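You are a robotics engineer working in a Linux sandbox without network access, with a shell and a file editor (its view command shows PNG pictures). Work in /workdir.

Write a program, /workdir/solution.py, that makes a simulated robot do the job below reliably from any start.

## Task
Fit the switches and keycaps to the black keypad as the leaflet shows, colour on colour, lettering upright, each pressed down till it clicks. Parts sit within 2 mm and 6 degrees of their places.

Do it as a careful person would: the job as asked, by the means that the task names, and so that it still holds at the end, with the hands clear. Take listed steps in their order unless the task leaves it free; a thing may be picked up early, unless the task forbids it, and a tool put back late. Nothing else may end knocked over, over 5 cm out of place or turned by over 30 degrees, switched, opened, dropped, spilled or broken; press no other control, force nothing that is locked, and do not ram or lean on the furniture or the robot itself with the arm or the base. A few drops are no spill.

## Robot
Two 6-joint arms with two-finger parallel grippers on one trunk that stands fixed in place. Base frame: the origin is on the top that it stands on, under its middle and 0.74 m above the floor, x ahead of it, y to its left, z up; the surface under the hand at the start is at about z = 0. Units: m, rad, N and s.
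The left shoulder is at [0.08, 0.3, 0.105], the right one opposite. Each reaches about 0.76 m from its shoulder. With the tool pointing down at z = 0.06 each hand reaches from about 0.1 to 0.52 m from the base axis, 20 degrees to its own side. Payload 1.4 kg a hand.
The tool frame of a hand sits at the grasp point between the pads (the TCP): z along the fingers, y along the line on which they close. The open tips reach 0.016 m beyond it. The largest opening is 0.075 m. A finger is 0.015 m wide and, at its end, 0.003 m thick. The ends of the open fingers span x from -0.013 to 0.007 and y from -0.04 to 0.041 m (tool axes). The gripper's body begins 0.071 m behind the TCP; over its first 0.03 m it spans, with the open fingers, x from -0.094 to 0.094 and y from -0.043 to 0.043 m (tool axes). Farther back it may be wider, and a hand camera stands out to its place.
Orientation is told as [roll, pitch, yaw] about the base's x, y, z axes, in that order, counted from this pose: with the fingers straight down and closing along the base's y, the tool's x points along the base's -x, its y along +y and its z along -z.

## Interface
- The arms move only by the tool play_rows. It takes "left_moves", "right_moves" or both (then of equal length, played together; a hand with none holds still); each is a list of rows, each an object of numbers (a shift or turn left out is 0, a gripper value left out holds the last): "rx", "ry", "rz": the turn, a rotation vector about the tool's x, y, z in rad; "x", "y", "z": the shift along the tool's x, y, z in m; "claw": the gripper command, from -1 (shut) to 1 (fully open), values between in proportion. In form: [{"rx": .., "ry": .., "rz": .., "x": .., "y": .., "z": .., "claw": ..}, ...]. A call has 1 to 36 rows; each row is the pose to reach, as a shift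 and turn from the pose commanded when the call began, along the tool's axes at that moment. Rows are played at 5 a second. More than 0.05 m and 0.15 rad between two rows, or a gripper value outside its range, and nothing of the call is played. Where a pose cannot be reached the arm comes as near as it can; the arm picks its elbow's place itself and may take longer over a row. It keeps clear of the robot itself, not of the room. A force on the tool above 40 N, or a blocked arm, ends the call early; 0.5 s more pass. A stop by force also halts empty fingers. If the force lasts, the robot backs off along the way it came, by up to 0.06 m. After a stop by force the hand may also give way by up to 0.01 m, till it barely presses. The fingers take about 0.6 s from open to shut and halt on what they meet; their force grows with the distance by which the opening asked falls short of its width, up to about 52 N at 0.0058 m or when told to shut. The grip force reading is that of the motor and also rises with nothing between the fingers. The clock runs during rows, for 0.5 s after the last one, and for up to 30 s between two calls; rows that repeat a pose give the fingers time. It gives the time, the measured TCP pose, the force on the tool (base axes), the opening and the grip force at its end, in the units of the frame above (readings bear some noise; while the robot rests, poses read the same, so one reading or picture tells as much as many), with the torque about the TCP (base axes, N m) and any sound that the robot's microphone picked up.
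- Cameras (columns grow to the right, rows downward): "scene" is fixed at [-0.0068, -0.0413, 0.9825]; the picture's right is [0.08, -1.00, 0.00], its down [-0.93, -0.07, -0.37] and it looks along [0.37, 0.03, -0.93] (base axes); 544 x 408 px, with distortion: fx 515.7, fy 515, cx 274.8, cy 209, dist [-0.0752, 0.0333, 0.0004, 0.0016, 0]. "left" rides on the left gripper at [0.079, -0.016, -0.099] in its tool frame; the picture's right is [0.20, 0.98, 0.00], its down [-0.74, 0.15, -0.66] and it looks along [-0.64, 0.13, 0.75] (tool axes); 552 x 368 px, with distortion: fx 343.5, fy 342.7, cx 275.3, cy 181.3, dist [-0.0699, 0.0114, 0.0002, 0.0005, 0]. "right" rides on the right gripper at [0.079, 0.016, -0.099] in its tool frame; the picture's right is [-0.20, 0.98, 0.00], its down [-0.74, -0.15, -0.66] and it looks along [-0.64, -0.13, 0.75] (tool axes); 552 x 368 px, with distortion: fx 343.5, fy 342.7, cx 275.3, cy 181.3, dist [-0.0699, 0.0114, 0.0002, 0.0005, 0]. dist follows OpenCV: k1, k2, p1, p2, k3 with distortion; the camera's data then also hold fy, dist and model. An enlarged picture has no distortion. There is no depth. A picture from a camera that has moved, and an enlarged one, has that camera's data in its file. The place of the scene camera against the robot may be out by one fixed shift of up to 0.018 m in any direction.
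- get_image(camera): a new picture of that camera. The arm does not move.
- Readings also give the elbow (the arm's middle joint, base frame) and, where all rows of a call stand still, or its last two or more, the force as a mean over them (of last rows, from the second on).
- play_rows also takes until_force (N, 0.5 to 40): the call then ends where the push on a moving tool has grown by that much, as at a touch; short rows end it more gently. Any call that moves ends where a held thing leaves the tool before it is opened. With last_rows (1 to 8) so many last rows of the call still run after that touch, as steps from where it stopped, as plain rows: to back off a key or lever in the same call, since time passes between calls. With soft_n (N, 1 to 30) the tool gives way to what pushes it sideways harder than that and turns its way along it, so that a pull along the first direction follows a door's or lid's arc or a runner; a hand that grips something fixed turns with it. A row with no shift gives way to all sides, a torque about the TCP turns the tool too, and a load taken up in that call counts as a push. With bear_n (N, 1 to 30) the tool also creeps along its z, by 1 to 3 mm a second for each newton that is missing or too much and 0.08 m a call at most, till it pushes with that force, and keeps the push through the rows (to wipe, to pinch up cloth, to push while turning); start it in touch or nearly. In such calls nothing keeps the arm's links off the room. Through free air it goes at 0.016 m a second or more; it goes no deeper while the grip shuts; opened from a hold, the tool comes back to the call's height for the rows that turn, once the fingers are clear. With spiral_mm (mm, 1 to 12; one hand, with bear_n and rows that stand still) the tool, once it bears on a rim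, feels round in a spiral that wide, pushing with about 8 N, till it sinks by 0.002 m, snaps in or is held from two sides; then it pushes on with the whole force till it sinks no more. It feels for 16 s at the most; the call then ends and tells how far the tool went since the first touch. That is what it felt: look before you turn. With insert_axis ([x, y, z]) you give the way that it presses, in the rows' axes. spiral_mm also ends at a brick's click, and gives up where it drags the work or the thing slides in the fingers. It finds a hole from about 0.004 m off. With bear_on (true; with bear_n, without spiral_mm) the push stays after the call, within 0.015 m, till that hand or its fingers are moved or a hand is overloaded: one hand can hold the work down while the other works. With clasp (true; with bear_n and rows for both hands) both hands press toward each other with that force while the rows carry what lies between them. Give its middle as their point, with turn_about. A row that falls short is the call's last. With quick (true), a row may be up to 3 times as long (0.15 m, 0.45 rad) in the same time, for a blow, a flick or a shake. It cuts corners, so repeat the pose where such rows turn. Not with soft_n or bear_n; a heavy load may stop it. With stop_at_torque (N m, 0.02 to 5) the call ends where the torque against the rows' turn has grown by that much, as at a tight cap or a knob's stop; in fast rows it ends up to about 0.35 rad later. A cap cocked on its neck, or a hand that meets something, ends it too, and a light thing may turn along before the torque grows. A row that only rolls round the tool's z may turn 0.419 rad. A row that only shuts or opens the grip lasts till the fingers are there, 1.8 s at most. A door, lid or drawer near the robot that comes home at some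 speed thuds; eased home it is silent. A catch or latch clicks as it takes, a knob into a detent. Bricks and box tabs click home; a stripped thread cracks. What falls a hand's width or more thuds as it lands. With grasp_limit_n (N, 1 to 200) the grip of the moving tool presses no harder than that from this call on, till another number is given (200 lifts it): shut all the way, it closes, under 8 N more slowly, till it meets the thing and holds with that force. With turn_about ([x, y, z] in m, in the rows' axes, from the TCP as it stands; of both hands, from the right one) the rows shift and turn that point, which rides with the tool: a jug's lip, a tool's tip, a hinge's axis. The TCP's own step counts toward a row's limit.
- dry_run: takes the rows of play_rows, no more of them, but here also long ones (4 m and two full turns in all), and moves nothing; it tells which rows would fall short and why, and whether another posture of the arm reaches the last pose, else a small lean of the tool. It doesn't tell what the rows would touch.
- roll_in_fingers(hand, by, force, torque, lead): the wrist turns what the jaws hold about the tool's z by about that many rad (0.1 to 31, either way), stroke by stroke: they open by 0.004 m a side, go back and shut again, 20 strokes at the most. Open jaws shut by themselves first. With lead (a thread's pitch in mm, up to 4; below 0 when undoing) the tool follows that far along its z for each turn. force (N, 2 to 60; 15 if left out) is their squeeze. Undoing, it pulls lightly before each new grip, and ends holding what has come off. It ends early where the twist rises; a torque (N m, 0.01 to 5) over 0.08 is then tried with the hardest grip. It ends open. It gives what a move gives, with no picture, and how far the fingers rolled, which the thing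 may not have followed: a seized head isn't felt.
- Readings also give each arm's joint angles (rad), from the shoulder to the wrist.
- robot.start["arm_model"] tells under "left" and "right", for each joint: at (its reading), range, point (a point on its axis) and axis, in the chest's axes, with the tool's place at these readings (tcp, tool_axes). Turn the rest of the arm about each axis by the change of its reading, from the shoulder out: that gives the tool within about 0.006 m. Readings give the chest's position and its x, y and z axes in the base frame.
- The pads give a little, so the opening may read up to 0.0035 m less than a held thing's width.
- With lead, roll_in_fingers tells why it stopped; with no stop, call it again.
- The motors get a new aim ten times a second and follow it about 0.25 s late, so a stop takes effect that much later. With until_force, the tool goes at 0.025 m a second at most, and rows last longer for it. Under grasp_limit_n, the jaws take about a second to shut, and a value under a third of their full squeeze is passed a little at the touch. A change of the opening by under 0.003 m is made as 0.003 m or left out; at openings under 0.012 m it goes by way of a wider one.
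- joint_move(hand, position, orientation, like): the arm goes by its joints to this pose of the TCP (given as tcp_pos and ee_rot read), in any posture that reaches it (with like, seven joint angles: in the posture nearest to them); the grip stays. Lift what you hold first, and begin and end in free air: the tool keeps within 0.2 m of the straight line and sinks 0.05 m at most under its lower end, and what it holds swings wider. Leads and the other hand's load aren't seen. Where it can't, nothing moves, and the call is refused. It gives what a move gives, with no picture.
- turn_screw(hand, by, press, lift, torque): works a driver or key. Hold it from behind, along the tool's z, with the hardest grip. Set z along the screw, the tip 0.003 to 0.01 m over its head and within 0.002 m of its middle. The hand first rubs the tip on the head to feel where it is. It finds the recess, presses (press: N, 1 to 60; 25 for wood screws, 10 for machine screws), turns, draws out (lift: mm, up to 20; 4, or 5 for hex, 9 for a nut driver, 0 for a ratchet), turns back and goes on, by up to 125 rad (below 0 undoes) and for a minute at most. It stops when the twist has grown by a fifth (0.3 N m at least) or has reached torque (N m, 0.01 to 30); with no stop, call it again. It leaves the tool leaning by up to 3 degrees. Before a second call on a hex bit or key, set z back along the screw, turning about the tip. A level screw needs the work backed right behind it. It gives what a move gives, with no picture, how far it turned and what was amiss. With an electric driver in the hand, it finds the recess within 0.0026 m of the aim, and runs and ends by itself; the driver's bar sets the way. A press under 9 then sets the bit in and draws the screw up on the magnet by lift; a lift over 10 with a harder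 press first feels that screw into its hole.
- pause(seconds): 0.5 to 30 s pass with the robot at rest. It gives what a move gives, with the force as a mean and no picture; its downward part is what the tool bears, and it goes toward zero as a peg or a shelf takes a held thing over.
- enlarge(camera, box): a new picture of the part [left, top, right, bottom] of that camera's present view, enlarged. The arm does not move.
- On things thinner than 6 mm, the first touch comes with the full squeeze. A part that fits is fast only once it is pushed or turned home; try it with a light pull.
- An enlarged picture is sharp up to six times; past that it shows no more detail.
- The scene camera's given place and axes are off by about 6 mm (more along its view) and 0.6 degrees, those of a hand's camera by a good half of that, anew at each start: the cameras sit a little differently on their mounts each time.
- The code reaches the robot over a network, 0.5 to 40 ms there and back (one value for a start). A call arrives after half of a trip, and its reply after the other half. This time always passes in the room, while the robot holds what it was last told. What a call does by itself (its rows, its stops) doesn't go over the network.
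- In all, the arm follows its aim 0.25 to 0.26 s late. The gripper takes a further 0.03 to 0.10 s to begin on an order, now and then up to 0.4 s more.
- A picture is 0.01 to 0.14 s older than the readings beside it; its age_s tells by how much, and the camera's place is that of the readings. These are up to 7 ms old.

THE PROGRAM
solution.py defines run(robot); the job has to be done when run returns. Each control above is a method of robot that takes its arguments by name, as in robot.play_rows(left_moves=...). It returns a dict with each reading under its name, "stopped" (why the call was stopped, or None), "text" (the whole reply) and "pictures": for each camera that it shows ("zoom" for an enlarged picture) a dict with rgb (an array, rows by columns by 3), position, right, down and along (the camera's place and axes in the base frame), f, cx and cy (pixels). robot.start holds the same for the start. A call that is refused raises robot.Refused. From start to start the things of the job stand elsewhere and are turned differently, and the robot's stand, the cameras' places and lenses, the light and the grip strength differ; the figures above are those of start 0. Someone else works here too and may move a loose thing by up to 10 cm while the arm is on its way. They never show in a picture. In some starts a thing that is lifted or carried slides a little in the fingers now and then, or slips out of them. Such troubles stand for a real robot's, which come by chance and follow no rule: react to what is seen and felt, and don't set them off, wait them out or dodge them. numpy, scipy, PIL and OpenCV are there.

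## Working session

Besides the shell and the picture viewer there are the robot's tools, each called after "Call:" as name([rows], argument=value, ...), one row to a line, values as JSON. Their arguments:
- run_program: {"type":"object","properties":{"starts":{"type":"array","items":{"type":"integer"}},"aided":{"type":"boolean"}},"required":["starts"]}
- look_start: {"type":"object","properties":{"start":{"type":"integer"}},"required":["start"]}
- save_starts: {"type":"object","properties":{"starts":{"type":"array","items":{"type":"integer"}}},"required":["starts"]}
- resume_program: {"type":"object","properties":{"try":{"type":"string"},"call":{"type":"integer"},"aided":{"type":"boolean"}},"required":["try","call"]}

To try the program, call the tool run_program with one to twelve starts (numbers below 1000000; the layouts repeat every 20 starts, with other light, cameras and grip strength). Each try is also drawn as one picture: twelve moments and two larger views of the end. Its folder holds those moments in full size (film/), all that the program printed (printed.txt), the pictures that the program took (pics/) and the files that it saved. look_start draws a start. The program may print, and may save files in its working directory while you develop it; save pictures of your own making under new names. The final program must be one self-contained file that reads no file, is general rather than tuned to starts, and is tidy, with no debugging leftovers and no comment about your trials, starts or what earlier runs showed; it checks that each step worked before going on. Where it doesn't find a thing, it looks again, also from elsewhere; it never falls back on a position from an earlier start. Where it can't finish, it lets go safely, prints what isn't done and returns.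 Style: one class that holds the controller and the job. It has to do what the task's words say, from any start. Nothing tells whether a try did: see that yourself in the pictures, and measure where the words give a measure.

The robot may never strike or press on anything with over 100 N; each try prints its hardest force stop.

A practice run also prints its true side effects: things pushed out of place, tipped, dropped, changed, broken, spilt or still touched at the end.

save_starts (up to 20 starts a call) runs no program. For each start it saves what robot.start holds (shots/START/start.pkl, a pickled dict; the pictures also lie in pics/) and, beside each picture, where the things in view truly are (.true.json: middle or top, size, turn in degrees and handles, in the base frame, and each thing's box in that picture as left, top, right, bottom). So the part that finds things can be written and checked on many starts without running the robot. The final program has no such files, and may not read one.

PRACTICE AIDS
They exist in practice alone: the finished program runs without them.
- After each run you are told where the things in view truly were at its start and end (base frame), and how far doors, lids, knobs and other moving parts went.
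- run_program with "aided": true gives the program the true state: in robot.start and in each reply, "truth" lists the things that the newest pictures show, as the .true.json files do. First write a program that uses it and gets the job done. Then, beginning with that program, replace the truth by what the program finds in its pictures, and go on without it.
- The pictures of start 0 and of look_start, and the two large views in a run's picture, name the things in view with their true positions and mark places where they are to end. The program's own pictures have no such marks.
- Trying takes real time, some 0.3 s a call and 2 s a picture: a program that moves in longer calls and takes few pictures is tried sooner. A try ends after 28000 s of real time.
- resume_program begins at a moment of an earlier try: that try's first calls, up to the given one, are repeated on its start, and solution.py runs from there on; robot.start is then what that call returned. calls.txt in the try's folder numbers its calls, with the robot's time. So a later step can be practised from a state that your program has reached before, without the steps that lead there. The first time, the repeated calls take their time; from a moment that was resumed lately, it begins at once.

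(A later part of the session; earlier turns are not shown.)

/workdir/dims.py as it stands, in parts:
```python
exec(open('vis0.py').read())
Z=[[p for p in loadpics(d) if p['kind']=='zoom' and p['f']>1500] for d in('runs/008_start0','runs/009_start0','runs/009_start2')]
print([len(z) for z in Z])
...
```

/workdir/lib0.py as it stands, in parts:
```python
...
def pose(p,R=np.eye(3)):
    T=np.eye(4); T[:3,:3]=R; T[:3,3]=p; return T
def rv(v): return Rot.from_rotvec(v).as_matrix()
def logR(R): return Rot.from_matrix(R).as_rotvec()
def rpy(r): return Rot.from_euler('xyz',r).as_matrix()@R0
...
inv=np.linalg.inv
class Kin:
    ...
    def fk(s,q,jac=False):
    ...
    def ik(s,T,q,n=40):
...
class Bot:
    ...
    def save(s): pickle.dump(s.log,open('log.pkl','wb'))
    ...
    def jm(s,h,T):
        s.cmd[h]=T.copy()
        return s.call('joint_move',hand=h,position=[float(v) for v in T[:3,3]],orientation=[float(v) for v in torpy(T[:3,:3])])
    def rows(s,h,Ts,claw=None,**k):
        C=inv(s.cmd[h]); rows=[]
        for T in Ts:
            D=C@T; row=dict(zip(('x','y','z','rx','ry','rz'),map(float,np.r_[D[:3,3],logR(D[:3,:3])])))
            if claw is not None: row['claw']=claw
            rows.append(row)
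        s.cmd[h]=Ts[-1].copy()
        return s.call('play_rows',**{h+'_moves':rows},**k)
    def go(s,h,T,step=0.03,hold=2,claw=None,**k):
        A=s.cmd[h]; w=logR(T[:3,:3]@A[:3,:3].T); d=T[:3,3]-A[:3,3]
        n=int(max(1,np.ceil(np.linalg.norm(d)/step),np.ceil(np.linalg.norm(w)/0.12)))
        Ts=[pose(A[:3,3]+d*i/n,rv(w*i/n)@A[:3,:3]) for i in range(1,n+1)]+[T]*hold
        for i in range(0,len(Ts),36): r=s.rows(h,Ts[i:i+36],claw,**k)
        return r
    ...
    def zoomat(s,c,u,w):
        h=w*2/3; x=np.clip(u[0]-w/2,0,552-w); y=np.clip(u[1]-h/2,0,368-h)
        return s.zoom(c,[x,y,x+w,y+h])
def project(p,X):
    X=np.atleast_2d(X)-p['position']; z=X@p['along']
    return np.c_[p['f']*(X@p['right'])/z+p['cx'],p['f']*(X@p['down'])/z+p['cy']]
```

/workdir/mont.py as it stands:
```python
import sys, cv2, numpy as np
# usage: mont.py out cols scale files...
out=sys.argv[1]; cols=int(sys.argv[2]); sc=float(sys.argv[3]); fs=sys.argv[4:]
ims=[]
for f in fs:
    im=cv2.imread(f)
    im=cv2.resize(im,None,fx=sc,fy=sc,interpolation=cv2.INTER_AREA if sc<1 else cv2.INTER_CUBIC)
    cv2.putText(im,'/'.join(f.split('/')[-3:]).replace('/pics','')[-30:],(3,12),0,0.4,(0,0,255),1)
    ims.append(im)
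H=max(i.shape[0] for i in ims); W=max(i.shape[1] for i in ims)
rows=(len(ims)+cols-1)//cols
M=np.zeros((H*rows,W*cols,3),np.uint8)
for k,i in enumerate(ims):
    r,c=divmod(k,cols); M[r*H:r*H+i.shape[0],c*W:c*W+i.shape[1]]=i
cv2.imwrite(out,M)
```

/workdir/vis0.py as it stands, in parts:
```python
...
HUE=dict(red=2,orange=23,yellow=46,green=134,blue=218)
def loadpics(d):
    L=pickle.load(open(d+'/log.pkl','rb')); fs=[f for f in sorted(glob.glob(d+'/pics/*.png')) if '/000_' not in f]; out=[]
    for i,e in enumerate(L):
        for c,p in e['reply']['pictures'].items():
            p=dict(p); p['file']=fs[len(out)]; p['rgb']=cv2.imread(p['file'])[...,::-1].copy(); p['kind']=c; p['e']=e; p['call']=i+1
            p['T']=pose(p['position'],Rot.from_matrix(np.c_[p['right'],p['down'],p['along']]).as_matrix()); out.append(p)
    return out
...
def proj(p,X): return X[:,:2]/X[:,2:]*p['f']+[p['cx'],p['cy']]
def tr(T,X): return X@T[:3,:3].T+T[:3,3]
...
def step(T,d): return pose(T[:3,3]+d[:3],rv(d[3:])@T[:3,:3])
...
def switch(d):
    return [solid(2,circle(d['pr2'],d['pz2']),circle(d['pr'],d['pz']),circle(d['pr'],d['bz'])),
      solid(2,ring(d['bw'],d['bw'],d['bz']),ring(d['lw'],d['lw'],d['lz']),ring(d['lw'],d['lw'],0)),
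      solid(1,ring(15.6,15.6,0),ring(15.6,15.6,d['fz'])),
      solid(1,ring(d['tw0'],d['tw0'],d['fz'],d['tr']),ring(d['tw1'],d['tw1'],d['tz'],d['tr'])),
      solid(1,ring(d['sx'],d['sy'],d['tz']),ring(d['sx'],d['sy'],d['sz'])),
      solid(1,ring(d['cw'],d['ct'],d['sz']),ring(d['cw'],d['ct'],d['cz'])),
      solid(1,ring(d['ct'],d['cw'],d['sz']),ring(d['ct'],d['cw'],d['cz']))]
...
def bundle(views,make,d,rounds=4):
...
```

View /workdir/v/a.png

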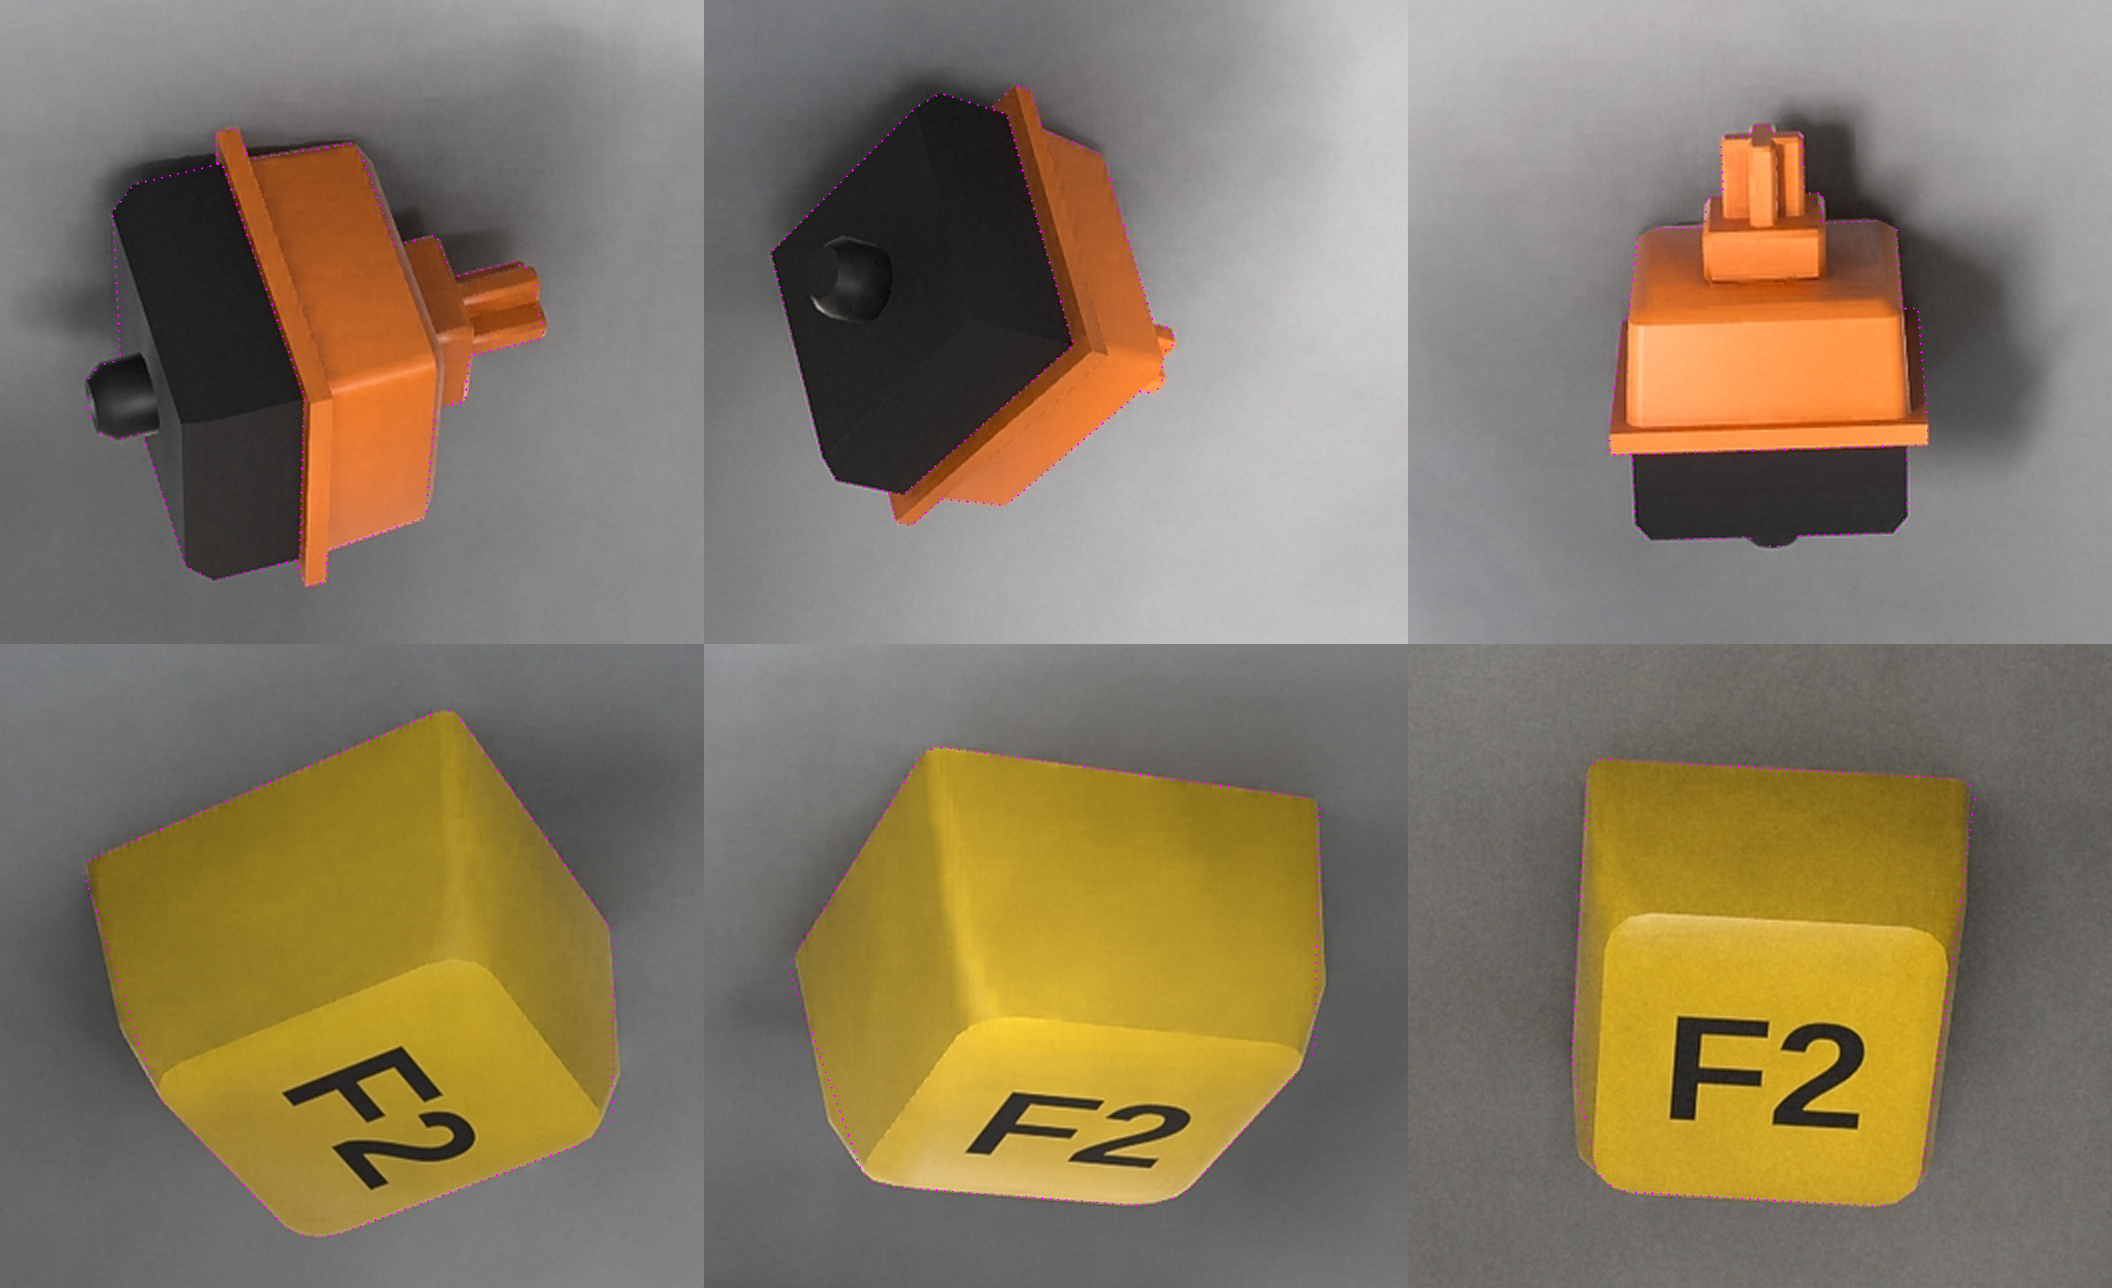

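```bash
cd /workdir; cat > rect.py <<'EOF'
exec(open('vis0.py').read())
p=json.load(open('runs/003_start0/pics/006_zoom.json')); p={k:np.array(v) if isinstance(v,list) else v for k,v in p.items()}
im=cv2.imread('runs/003_start0/pics/006_zoom.png')
s=0.0001; W,H=1600,800
a,b=np.meshgrid((np.arange(W)-W/2)*s,(np.arange(H)-H/2)*s)
X=np.c_[0.345-b.ravel(),-0.13-a.ravel(),np.full(W*H,0.022)]
uv=project(p,X).astype(np.float32).reshape(H,W,2); o=cv2.remap(im,uv[...,0],uv[...,1],cv2.INTER_CUBIC)
for v in range(-80,80,10):
    cv2.line(o,(800+v*10,0),(800+v*10,H),(0,160,255),1); cv2.putText(o,str(v),(802+v*10,12),0,.4,(255,0,0))
    cv2.line(o,(0,400+v*10),(W,400+v*10),(0,160,255),1); cv2.putText(o,str(-v),(2,398+v*10),0,.4,(255,0,0))
cv2.imwrite('v/a.png',o)
EOF
python3 rect.py
```

```text
(no output)
```

View /workdir/v/a.png

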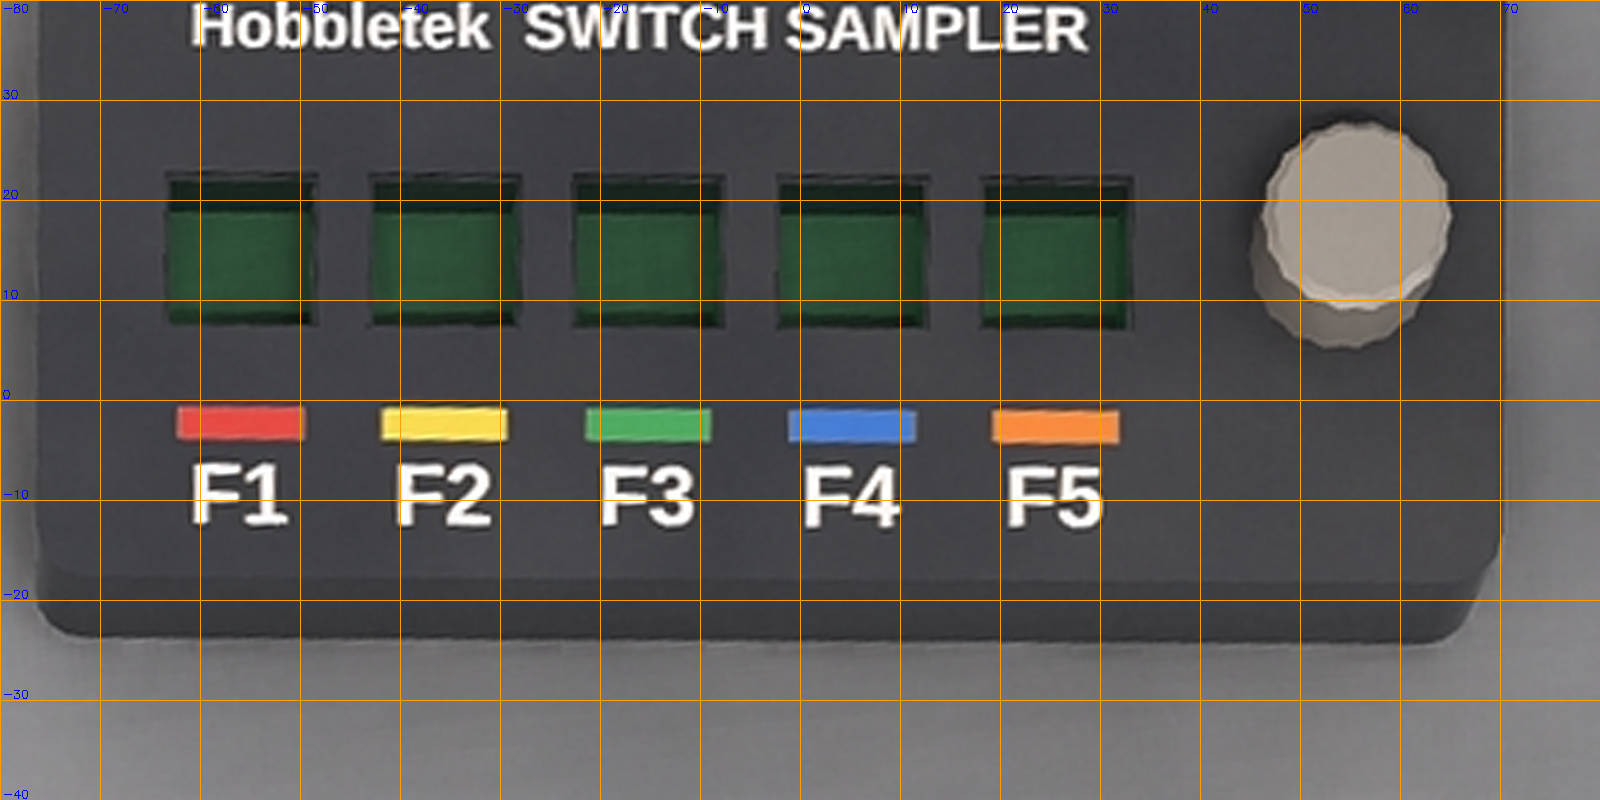

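```bash
cd /workdir; cat > tmpl.py <<'EOF'
exec(open('vis0.py').read())
from scipy.optimize import least_squares
from scipy.ndimage import gaussian_filter
# keypad frame: u along the row (to knob), v to the title, w up; origin top face centre
RK=rv([0,0,-np.pi/2]); US=np.array([-52,-32,-12,8,28])*1e-3
p=json.load(open('runs/003_start0/pics/006_zoom.json')); p={k:np.array(v) if isinstance(v,list) else v for k,v in p.items()}
im=cv2.imread('runs/003_start0/pics/006_zoom.png')
s=0.0001; W,H=1500,700
a,b=np.meshgrid((np.arange(W)-W/2)*s,(np.arange(H)-H/2)*s); G=np.c_[a.ravel(),-b.ravel(),0*a.ravel()]
an=np.radians(-0.33); g=(G@rv([0,0,an]).T)/0.982+[-0.0030,0.0148,0]
uv=project(p,np.c_[0.345+g[:,1],-0.13-g[:,0],np.full(W*H,0.022)]).astype(np.float32).reshape(H,W,2)
tm=cv2.remap(im[...,::-1].copy(),uv[...,0],uv[...,1],cv2.INTER_CUBIC).astype(np.float32)
band=((abs(b)>0.0125)&(abs(b)<0.029)&(a>-0.062)&(a<0.038))
sel=np.nonzero((band&((np.arange(W)%3==0)[None])&((np.arange(H)%3==0)[:,None])).ravel())[0]
views=[]
for d,kp in(('runs/009_start0',[0.345,-0.13,0.024]),('runs/009_start2',[0.295,-0.08,0.024])):
    for p in loadpics(d):
        if p['kind']!='zoom' or p['f']>600: continue
        T=inv(p['T'])@pose(kp,RK); hsv=cv2.cvtColor(p['rgb'].astype(np.float32)/255,cv2.COLOR_RGB2HSV)
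        X=np.c_[US,np.full(5,-0.0172),np.zeros(5)]; u=proj(p,tr(T,X)); C=[]
        for c,h in HUE.items():
            m=(abs((hsv[...,0]-h+180)%360-180)<(11 if h<100 else 25))&(hsv[...,1]>0.3)&(hsv[...,2]>0.42)
            n,L,st,cc=cv2.connectedComponentsWithStats(m.astype(np.uint8)); C.append(cc[1:][(st[1:,4]>25)&(st[1:,4]<600)])
        C=[C[i] for i in(0,2,3,4,1)]; best=(0,)
        for i in range(5):
            for c in C[i]:
                if np.linalg.norm(c-u[i])>60: continue
                m={j:C[j][np.argmin(np.linalg.norm(C[j]-u[j]-c+u[i],axis=1))] for j in range(5) if len(C[j])}
                m={j:x for j,x in m.items() if np.linalg.norm(x-u[j]-c+u[i])<13}
                if len(m)>best[0]: best=(len(m),m)
        if best[0]<4: print('few',p['file']); continue
        m=best[1]; r=least_squares(lambda d:np.r_[(proj(p,tr(step(T,d),X[list(m)]))-list(m.values())).ravel(),d[3:]*10],np.zeros(6),loss='soft_l1')
        views.append(dict(p=p,T=step(T,r.x),kp=kp,d=d))
def warp(p,T,X,img):
    u=proj(p,tr(T,X)); return map_coordinates(img,[u[:,1],u[:,0]],order=1,mode='nearest')
for rd in range(3):
    tg=tm.max(2); acc=[]; 
    for v in views:
        p=v['p']; T=v['T']; img=p['rgb'].max(2).astype(np.float32); px=T[2,3]/p['f']
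        for sg in ((2.5,1.2,0) if rd==0 else (0,)):
            I=gaussian_filter(img,sg)-gaussian_filter(img,8); t=gaussian_filter(tg,np.hypot(sg,0.6*(rd>0))*px/s)-gaussian_filter(tg,8*px/s); t=t.ravel()[sel]
            r=least_squares(lambda d:warp(p,step(T,d[:6]),G[sel],I)-d[6]*t,np.r_[np.zeros(6),1],loss='cauchy',f_scale=15,x_scale=[1e-3]*3+[.02]*3+[1],diff_step=None,max_nfev=15)
            T=step(T,r.x[:6])
        v['T']=T; v['cc']=np.corrcoef(warp(p,T,G[sel],I),t)[0,1]
        if v['cc']>0.85 and T[2,3]<0.2:
            u=proj(p,tr(T,G)).astype(np.float32).reshape(H,W,2); acc.append(cv2.remap(p['rgb'],u[...,0],u[...,1],cv2.INTER_CUBIC))
    print(rd,len(views),len(acc),np.percentile([v['cc'] for v in views],[0,10,50,90]))
    tm=np.median(np.array(acc),0).astype(np.float32)
pickle.dump([dict(v,p={k:x for k,x in v['p'].items()}) for v in views],open('kviews.pkl','wb'))
np.save('tm.npy',tm); o=tm[...,::-1].astype(np.uint8).copy()
for v in range(-70,80,10):
    cv2.line(o,(750+v*10,0),(750+v*10,H),(0,160,255),1); cv2.putText(o,str(v),(752+v*10,12),0,.4,(255,0,0))
    cv2.line(o,(0,350+v*10),(W,350+v*10),(0,160,255),1); cv2.putText(o,str(-v),(2,348+v*10),0,.4,(255,0,0))
cv2.imwrite('v/a.png',o)
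EOF
time python3 tmpl.py
```

```text
few runs/009_start0/pics/065_zoom.png
0 109 43 [0.77437717 0.87402332 0.92352226 0.95317751]
1 109 43 [0.85322155 0.93155547 0.97136772 0.98296309]
2 109 42 [0.85325417 0.9315426  0.97139401 0.9829776 ]
real	4m49.643s
user	8m6.990s
sys	0m1.987s
```

View /workdir/v/a.png

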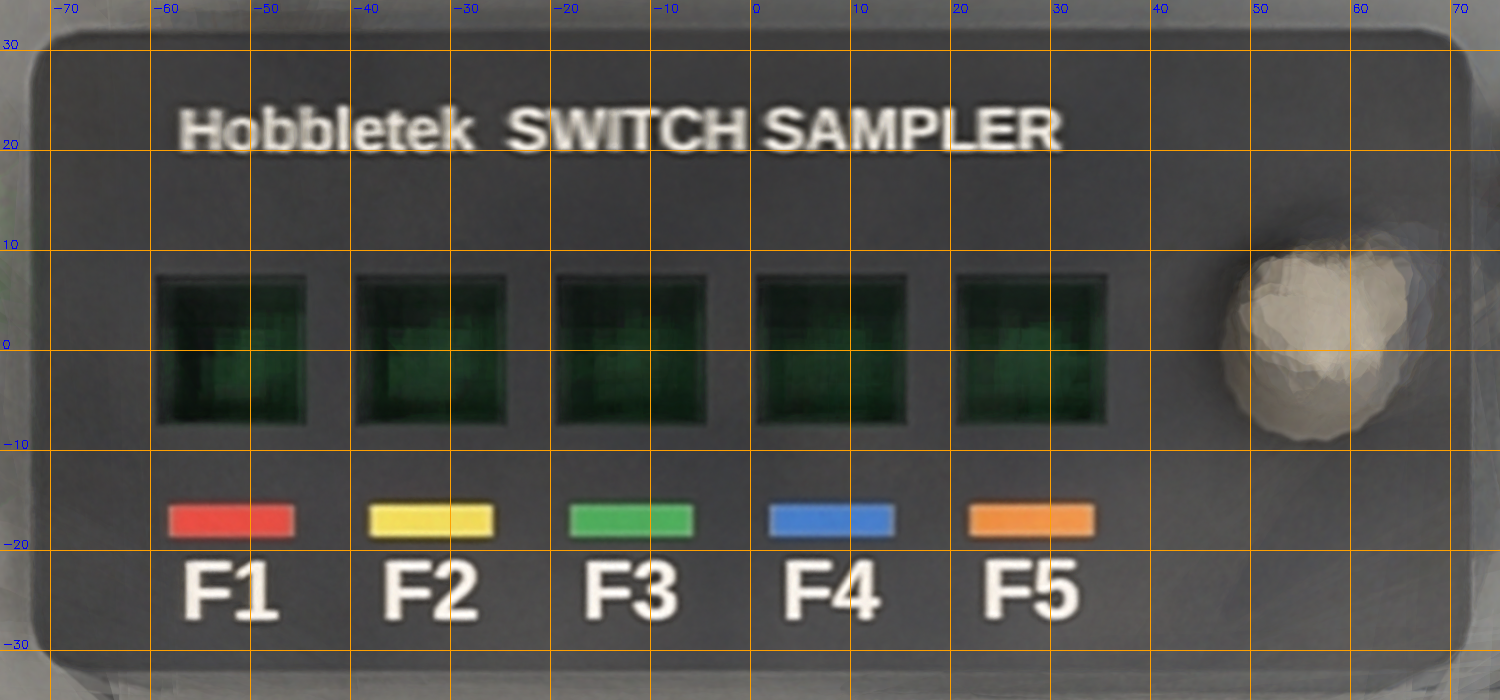

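```bash
cd /workdir; cat > kcal.py <<'EOF'
import os; os.environ['OMP_NUM_THREADS']='1'; os.environ['OPENBLAS_NUM_THREADS']='1'
exec(open('vis0.py').read())
from scipy.optimize import least_squares
np.set_printoptions(precision=2,suppress=True,linewidth=160)
V=pickle.load(open('kviews.pkl','rb')); RK=rv([0,0,-np.pi/2])
def grav(K,q):
    T=np.eye(4); A=[];P=[];Ts=[]
    for i in range(6):
        A.append(T[:3,:3]@K.ax[i]); P.append(T[:3,:3]@K.pt[i]+T[:3,3])
        R=rv(K.ax[i]*(q[i]-K.q0[i])); T=T@pose(K.pt[i]-R@K.pt[i],R)
    T=T@K.T0; ms=[(1,1.4,(P[1]+P[2])/2),(2,1.0,(P[2]+P[3])/2),(3,0.4,(P[3]+P[4])/2),(4,0.4,P[5]),(5,0.6,tr(T,np.array([[-0.04,0,-0.08]]))[0])]
    return np.array([sum(m*9.81*A[j]@np.cross(c-P[j],[0,0,-1]) for k,m,c in ms if k>=j) for j in range(6)])
for d,s in(('runs/009_start0',0),('runs/009_start2',2)):
    K=Kin(pickle.load(open(f'shots/{s}/start.pkl','rb')),'right'); vs=[v for v in V if v['d']==d and v['cc']>0.9]; D=[]
    for v in vs:
        l=v['p']['e']['last']; Tt=pose(l['right_tcp_pos'],rpy(l['right_ee_rot'])); q=np.array(l['right_joint angles'])[J]
        q,_=K.ik(Tt,q); qc,_=K.ik(v['p']['e']['cmd']['right'],q)
        D.append((q,inv(K.fk(q))@v['p']['T'],v['T'],grav(K,q),qc-q))
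    def res(x,mode):
        out=[]
        for q,M,Tk,g,e in D:
            qq=q+x[:6]
            if mode>0: qq=qq+x[18:24]*g
            if mode>1: qq=qq+x[24:30]*np.tanh(g/0.1)
            if mode>2: qq=qq+x[30:36]*np.tanh(e/0.005)
            W=K.fk(qq)@M@pose(x[6:9],rv(x[9:12]))@Tk; E=inv(pose(np.array(vs[0]['kp'])+x[12:15],RK@rv(x[15:18])))@W
            out.append(np.r_[E[:3,3]*1e3,np.degrees(logR(E[:3,:3]))*2])
        return np.r_[np.ravel(out),x[:6]/.03,x[6:9]/.003,x[9:12]/.006,x[12:15]/[1e-4,1e-4,.003],x[15:18]/1e-4,x[18:]/.03]
    print(d,len(D),'raw',np.sqrt((res(np.zeros(36),0)[:6*len(D)].reshape(-1,6)**2).mean(0)))
    for mode in range(4):
        r=least_squares(res,np.zeros(36),args=(mode,),loss='soft_l1',x_scale=.01,max_nfev=12); E=r.fun[:6*len(D)].reshape(-1,6)
        print(mode,'rms',np.sqrt((E**2).mean(0)),'off',np.degrees(r.x[:6]),'cam',r.x[6:9]*1e3,np.degrees(r.x[9:12]),'kz',round(r.x[14]*1e3,1))
        for k in range(mode): print('      ',np.degrees(r.x[18+6*k:24+6*k]))
EOF
time python3 kcal.py
```

```text
runs/009_start0 53 raw [8.6  3.54 6.14 4.6  5.44 7.59]
0 rms [1.05 1.21 1.43 0.4  0.28 0.7 ] off [-0.1   1.06  0.4   1.68  0.82 -2.24] cam [-3.77 -0.24 -3.01] [ 0.28  1.2  -1.02] kz -2.7
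1 rms [0.94 0.97 0.88 0.68 0.56 0.47] off [-0.19  2.99 -0.97  1.47  0.78 -2.51] cam [-3.97 -3.42  0.72] [ 0.33  1.24 -1.09] kz -7.9
       [-0.   -0.18  0.1   0.58 -0.61 -0.  ]
2 rms [0.97 0.89 1.08 0.65 0.63 0.47] off [-0.11  1.38 -0.34  1.02  0.72 -2.27] cam [-4.28 -2.52  0.  ] [ 0.39  1.37 -1.25] kz -8.4
       [-0.   -0.16  0.13  0.13 -0.05 -0.  ]
       [-0.    1.38 -0.34  0.18 -0.18 -0.  ]
3 rms [0.92 0.73 1.05 0.67 0.58 0.4 ] off [ 0.01  1.45 -0.37  1.05  0.72 -2.22] cam [-4.23 -2.02 -0.7 ] [ 0.37  1.31 -1.25] kz -7.6
       [ 0.   -0.17  0.13  0.14 -0.05  0.  ]
       [ 0.    1.45 -0.37  0.17 -0.15  0.01]
       [-0.15 -0.03 -0.02 -0.09 -0.01 -0.03]
runs/009_start2 54 raw [10.81  5.83  3.17  2.11  5.    5.63]
0 rms [1.   0.99 0.91 0.66 0.56 0.5 ] off [-0.44  0.53  0.39  0.61  1.88  1.24] cam [2.28 4.46 0.56] [-0.66 -0.77  0.74] kz 1.6
1 rms [0.84 0.83 0.81 0.53 0.9  0.51] off [-0.29  1.1  -0.3   0.39  1.96  1.37] cam [2.17 2.28 2.99] [-0.63 -0.8   0.8 ] kz -1.4
       [ 0.   -0.06  0.08  0.58 -0.23  0.  ]
2 rms [0.74 0.67 0.48 0.93 0.84 0.47] off [-0.65  0.28 -0.02  0.25  1.56  1.06] cam [2.4  3.17 1.38] [-0.64 -0.79  0.59] kz -1.8
       [ 0.   -0.02  0.19  0.06 -0.02 -0.  ]
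       [-0.    0.28 -0.02  0.15 -0.03 -0.  ]
3 rms [0.59 0.6  0.48 0.88 0.73 0.76] off [-0.38  0.3  -0.03  0.27  1.62  1.08] cam [2.51 3.42 0.42] [-0.79 -0.77  0.62] kz -1.5
       [ 0.   -0.02  0.22  0.11 -0.02 -0.  ]
       [ 0.    0.3  -0.03  0.1  -0.01 -0.  ]
       [-0.15 -0.04 -0.   -0.06  0.01  0.08]
real	0m23.251s
user	0m23.136s
sys	0m0.080s
```

```bash
cd /workdir
cat > e4.py <<'EOF'
def run(robot):
    b=Bot(robot); rng=np.random.default_rng(0); np.set_printoptions(precision=1,suppress=True,linewidth=150)
    try:
        for h,sg in(('left',1),('right',-1)):
            b.jm(h,pose([0.36,0.29*sg,0.13],rpy([0,0,0]))); b.go(h,pose([0.36,0.29*sg,0.3],rpy([0,-1.1,0])),hold=4)
            for claw in (1,0.3,-0.5,-0.9):
                b.go(h,b.cmd[h],claw=claw,hold=5)
                b.zoomat(h,[276,170],300 if claw>0 else 170)
                if claw==1:
                    for u in ([178,165 if sg<0 else 130],[372,130 if sg<0 else 165]): b.zoomat(h,u,130)
        h='right'; K=b.kin[h]
        T0=pose([0.345,-0.1,0.06],rpy([0,0,1.57])); b.go(h,T0); q0,_=K.ik(T0,b.q(h))
        def err(T): return np.r_[(b.T(h)[:3,3]-T[:3,3])*1e3,(K.ik(b.T(h),b.q(h))[0]-K.ik(T,b.q(h))[0])*1e3]
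        def trial(name,f,n=8):
            E=[]
            for i in range(n):
                q=q0+rng.normal(0,0.004,6); 
                b.rows(h,[K.fk(q+rng.choice([-1,1],6)*0.03)]*2)
                b.rows(h,[K.fk(x) for x in f(q)]); E.append(err(K.fk(q)))
            E=np.array(E); print('%-12s'%name,'mean',E.mean(0),'sd',E.std(0))
        sg=np.array([1,-1,-1,1,1,1.]); w=np.array([7,15,15,12,12,12])*1e-3
        trial('plain',lambda q:[q]*2)
        trial('step',lambda q:[q+sg*w*3]*2+[q]*2)
        trial('ramp',lambda q:[q+sg*w*3]*2+[q+sg*w*k for k in(2.5,2,1.5,1,.5,0,0)])
        trial('slowramp',lambda q:[q+sg*w*3]*2+[q+sg*w*k for k in np.linspace(3,0,16)])
        trial('dither8',lambda q:[q+sg*w*k*(-1)**i for i,k in enumerate(np.linspace(2.5,0.8,8))]+[q])
        trial('dither16',lambda q:[q+sg*w*k*(-1)**i for i,k in enumerate(np.linspace(2.2,0.8,16))]+[q])
        trial('dither2x',lambda q:[q+sg*w*k*(-1)**(i//2) for i,k in enumerate(np.repeat(np.linspace(1.6,0.6,10),2))]+[q])
    finally: b.save()
EOF
cat lib0.py e4.py > solution.py
```

```text
(no output)
```

Call:
run_program(starts=[0,2], aided=true)

```text
start 0: the program crashed; ended at 46 s after 45 calls; force stops 0; side effects: none; picture: runs/010_start0/film.png
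truly, at the start (base frame, m): red key switch middle [0.461, -0.097, 0.013], turned 127.0 degrees; red keycap middle [0.473, -0.16, 0.012], turned -84.0 degrees; yellow key switch middle [0.432, 0.195, 0.013], turned 24.0 degrees; yellow keycap middle [0.469, -0.331, 0.012], turned 88.0 degrees; green key switch middle [0.413, 0.014, 0.013], turned -179.0 degrees; green keycap middle [0.42, -0.261, 0.012], turned -77.0 degrees; blue key switch middle [0.461, -0.22, 0.013], turned 138.0 degrees; blue keycap middle [0.347, -0.236, 0.012], turned -26.0 degrees; orange key switch middle [0.445, -0.043, 0.013], turned 119.0 degrees; orange keycap middle [0.417, -0.448, 0.012], turned 95.0 degrees; keypad case middle [0.345, -0.13, 0.022], turned -90.0 degrees; grey job board middle [0.355, -0.13, 0.008], turned -90.0 degrees; keypad leaflet middle [0.63, -0.13, 0.133], turned -90.0 degrees
truly, at the end (base frame, m): red key switch middle [0.461, -0.097, 0.013], turned 127.0 degrees; red keycap middle [0.473, -0.16, 0.012], turned -84.0 degrees; yellow key switch middle [0.432, 0.195, 0.013], turned 24.0 degrees; yellow keycap middle [0.469, -0.331, 0.012], turned 88.0 degrees; green key switch middle [0.413, 0.014, 0.013], turned -179.0 degrees; blue key switch middle [0.461, -0.22, 0.013], turned 138.0 degrees; orange key switch middle [0.445, -0.043, 0.013], turned 119.0 degrees; orange keycap middle [0.417, -0.448, 0.012], turned 95.0 degrees; keypad case middle [0.345, -0.13, 0.022], turned -90.0 degrees; grey job board middle [0.355, -0.13, 0.008], turned -90.0 degrees; keypad leaflet middle [0.63, -0.13, 0.133], turned -90.0 degrees
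plain        mean [-4.5 -2.3 -4.7  3.4  5.6 14.   2.5  0.   0.5] sd [ 2.5  2.2  4.9  5.2 13.5 10.2 10.2 13.3 13.5]
Traceback (most recent call last):
  File "solution.py", line 101, in run
    trial('step',lambda q:[q+sg*w*3]*2+[q]*2)
    ~~~~~^^^^^^^^^^^^^^^^^^^^^^^^^^^^^^^^^^^^
  File "solution.py", line 97, in trial
    b.rows(h,[K.fk(x) for x in f(q)]); E.append(err(K.fk(q)))
    ~~~~~~^^^^^^^^^^^^^^^^^^^^^^^^^^^
  File "solution.py", line 64, in rows
    return s.call('play_rows',**{h+'_moves':rows},**k)
           ~~~~~~^^^^^^^^^^^^^^^^^^^^^^^^^^^^^^^^^^^^^
  File "solution.py", line 44, in call
    r=getattr(s.r,name)(**k)
Refused: row 1 steps farther than a row can; nothing moved

start 2: the program crashed; ended at 46 s after 45 calls; force stops 0; side effects: none; picture: runs/010_start2/film.png
truly, at the start (base frame, m): red key switch middle [0.39, -0.044, 0.013], turned 80.0 degrees; red keycap middle [0.373, -0.287, 0.012], turned 104.0 degrees; yellow key switch middle [0.3, 0.179, 0.013], turned 71.0 degrees; yellow keycap middle [0.317, -0.214, 0.012], turned 73.0 degrees; green key switch middle [0.296, 0.06, 0.013], turned -53.0 degrees; green keycap middle [0.317, 0.02, 0.012], turned 125.0 degrees; blue key switch middle [0.354, 0.1, 0.013], turned 124.0 degrees; blue keycap middle [0.381, -0.081, 0.012], turned 162.0 degrees; orange key switch middle [0.317, -0.181, 0.013], turned -36.0 degrees; orange keycap middle [0.361, -0.363, 0.012], turned -72.0 degrees; keypad case middle [0.295, -0.08, 0.022], turned -90.0 degrees; grey job board middle [0.305, -0.08, 0.008], turned -90.0 degrees; keypad leaflet middle [0.58, -0.08, 0.133], turned -90.0 degrees
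truly, at the end (base frame, m): yellow key switch middle [0.3, 0.179, 0.013], turned 71.0 degrees; yellow keycap middle [0.317, -0.214, 0.012], turned 73.0 degrees; green key switch middle [0.296, 0.06, 0.013], turned -53.0 degrees; green keycap middle [0.317, 0.02, 0.012], turned 125.0 degrees; blue key switch middle [0.354, 0.1, 0.013], turned 124.0 degrees; blue keycap middle [0.381, -0.081, 0.012], turned 162.0 degrees; orange key switch middle [0.317, -0.181, 0.013], turned -36.0 degrees; keypad case middle [0.295, -0.08, 0.022], turned -90.0 degrees; grey job board middle [0.305, -0.08, 0.008], turned -90.0 degrees; keypad leaflet middle [0.58, -0.08, 0.133], turned -90.0 degrees
plain        mean [-3.7 -2.7 -3.7  0.2  4.6 10.8  5.3 -1.9 -3. ] sd [ 2.6  2.4  4.7  5.2 11.6  8.9 11.7  9.8 11.2]
Traceback (most recent call last):
  File "solution.py", line 101, in run
    trial('step',lambda q:[q+sg*w*3]*2+[q]*2)
    ~~~~~^^^^^^^^^^^^^^^^^^^^^^^^^^^^^^^^^^^^
  File "solution.py", line 97, in trial
    b.rows(h,[K.fk(x) for x in f(q)]); E.append(err(K.fk(q)))
    ~~~~~~^^^^^^^^^^^^^^^^^^^^^^^^^^^
  File "solution.py", line 64, in rows
    return s.call('play_rows',**{h+'_moves':rows},**k)
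           ~~~~~~^^^^^^^^^^^^^^^^^^^^^^^^^^^^^^^^^^^^^
  File "solution.py", line 44, in call
    r=getattr(s.r,name)(**k)
Refused: row 1 steps farther than a row can; nothing moved
```

```bash
cd /workdir; sed -i 's/rng.choice(\[-1,1\],6)\*0.03)\]\*2)/rng.choice([-1,1],6)*0.025)]*2,quick=True)/; s/b.rows(h,\[K.fk(x) for x in f(q)\]);/b.rows(h,[K.fk(x) for x in f(q)],quick=True);/; s/0.345,-0.1,0.06/0.345,-0.1,0.08/' e4.py; cat lib0.py e4.py > solution.py; P=runs/010_start0/pics; python3 mont.py v/a.png 3 1 $(ls $P/*zoom.png | sed -n '7,12p')
```

```text
(no output)
```

Call:
run_program(starts=[5], aided=true)

```text
start 5: the program ran to its end; ended at 236 s after 137 calls; force stops 0; side effects: none; picture: runs/011_start5/film.png
truly, at the start (base frame, m): red key switch middle [0.36, -0.028, 0.013], turned -166.0 degrees; red keycap middle [0.43, -0.096, 0.012], turned -49.0 degrees; yellow key switch middle [0.358, 0.111, 0.014], turned -2.0 degrees; yellow keycap middle [0.443, -0.306, 0.012], turned -73.0 degrees; green key switch middle [0.349, 0.028, 0.013], turned 168.0 degrees; green keycap middle [0.409, -0.143, 0.012], turned 113.0 degrees; blue key switch middle [0.44, 0.064, 0.013], turned 108.0 degrees; blue keycap middle [0.371, -0.318, 0.012], turned 131.0 degrees; orange key switch middle [0.319, -0.021, 0.013], turned -172.0 degrees; orange keycap middle [0.333, -0.467, 0.012], turned 36.0 degrees; keypad case middle [0.345, -0.13, 0.022], turned -90.0 degrees; grey job board middle [0.355, -0.13, 0.008], turned -90.0 degrees; keypad leaflet middle [0.63, -0.127, 0.133], turned -89.0 degrees
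truly, at the end (base frame, m): red key switch middle [0.36, -0.028, 0.013], turned -166.0 degrees; red keycap middle [0.43, -0.096, 0.012], turned -49.0 degrees; yellow key switch middle [0.358, 0.111, 0.014], turned -2.0 degrees; yellow keycap middle [0.443, -0.306, 0.012], turned -73.0 degrees; green key switch middle [0.349, 0.028, 0.013], turned 168.0 degrees; green keycap middle [0.409, -0.143, 0.012], turned 113.0 degrees; blue key switch middle [0.44, 0.064, 0.013], turned 108.0 degrees; orange key switch middle [0.319, -0.021, 0.013], turned -172.0 degrees; orange keycap middle [0.333, -0.467, 0.012], turned 36.0 degrees; keypad case middle [0.345, -0.13, 0.022], turned -90.0 degrees; grey job board middle [0.355, -0.13, 0.008], turned -90.0 degrees; keypad leaflet middle [0.63, -0.127, 0.133], turned -89.0 degrees
plain        mean [-3.7 -1.7 -3.   2.7  1.4 11.8  3.7 -1.4 -1.7] sd [ 2.4  1.6  1.9  5.1  3.9  6.5  9.7 10.8 10.2]
step         mean [  1.    1.6   9.7   5.6 -15.7 -17.1  12.   10.3  10.5] sd [0.9 0.6 1.  2.5 3.4 4.9 3.3 2.2 3.6]
ramp         mean [  0.8   1.3  10.1   5.6 -18.8 -14.5  10.5  10.8  10.2] sd [0.6 0.5 0.4 1.9 2.9 3.6 2.2 1.1 1.6]
slowramp     mean [  0.7   0.9   9.3   6.4 -17.8 -12.2   9.9  13.5   9.8] sd [0.5 0.4 0.9 0.9 2.4 2.9 2.6 0.8 1.7]
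dither8      mean [-0.2 -0.7 -0.4 -0.7  1.3  0.2  2.   1.3  2. ] sd [0.9 1.1 2.  2.3 7.  4.9 3.5 4.4 5.9]
dither16     mean [-0.9 -0.6 -2.1 -0.2  3.6  3.9 -0.1 -1.2 -1.6] sd [0.7 0.9 1.9 2.2 5.8 4.5 3.8 5.  4.2]
dither2x     mean [-0.8 -1.2 -1.3 -1.7 -1.   6.7 -1.5 -1.8 -1.7] sd [0.9 0.7 1.3 1.4 2.8 4.6 1.8 1.6 1.9]
```

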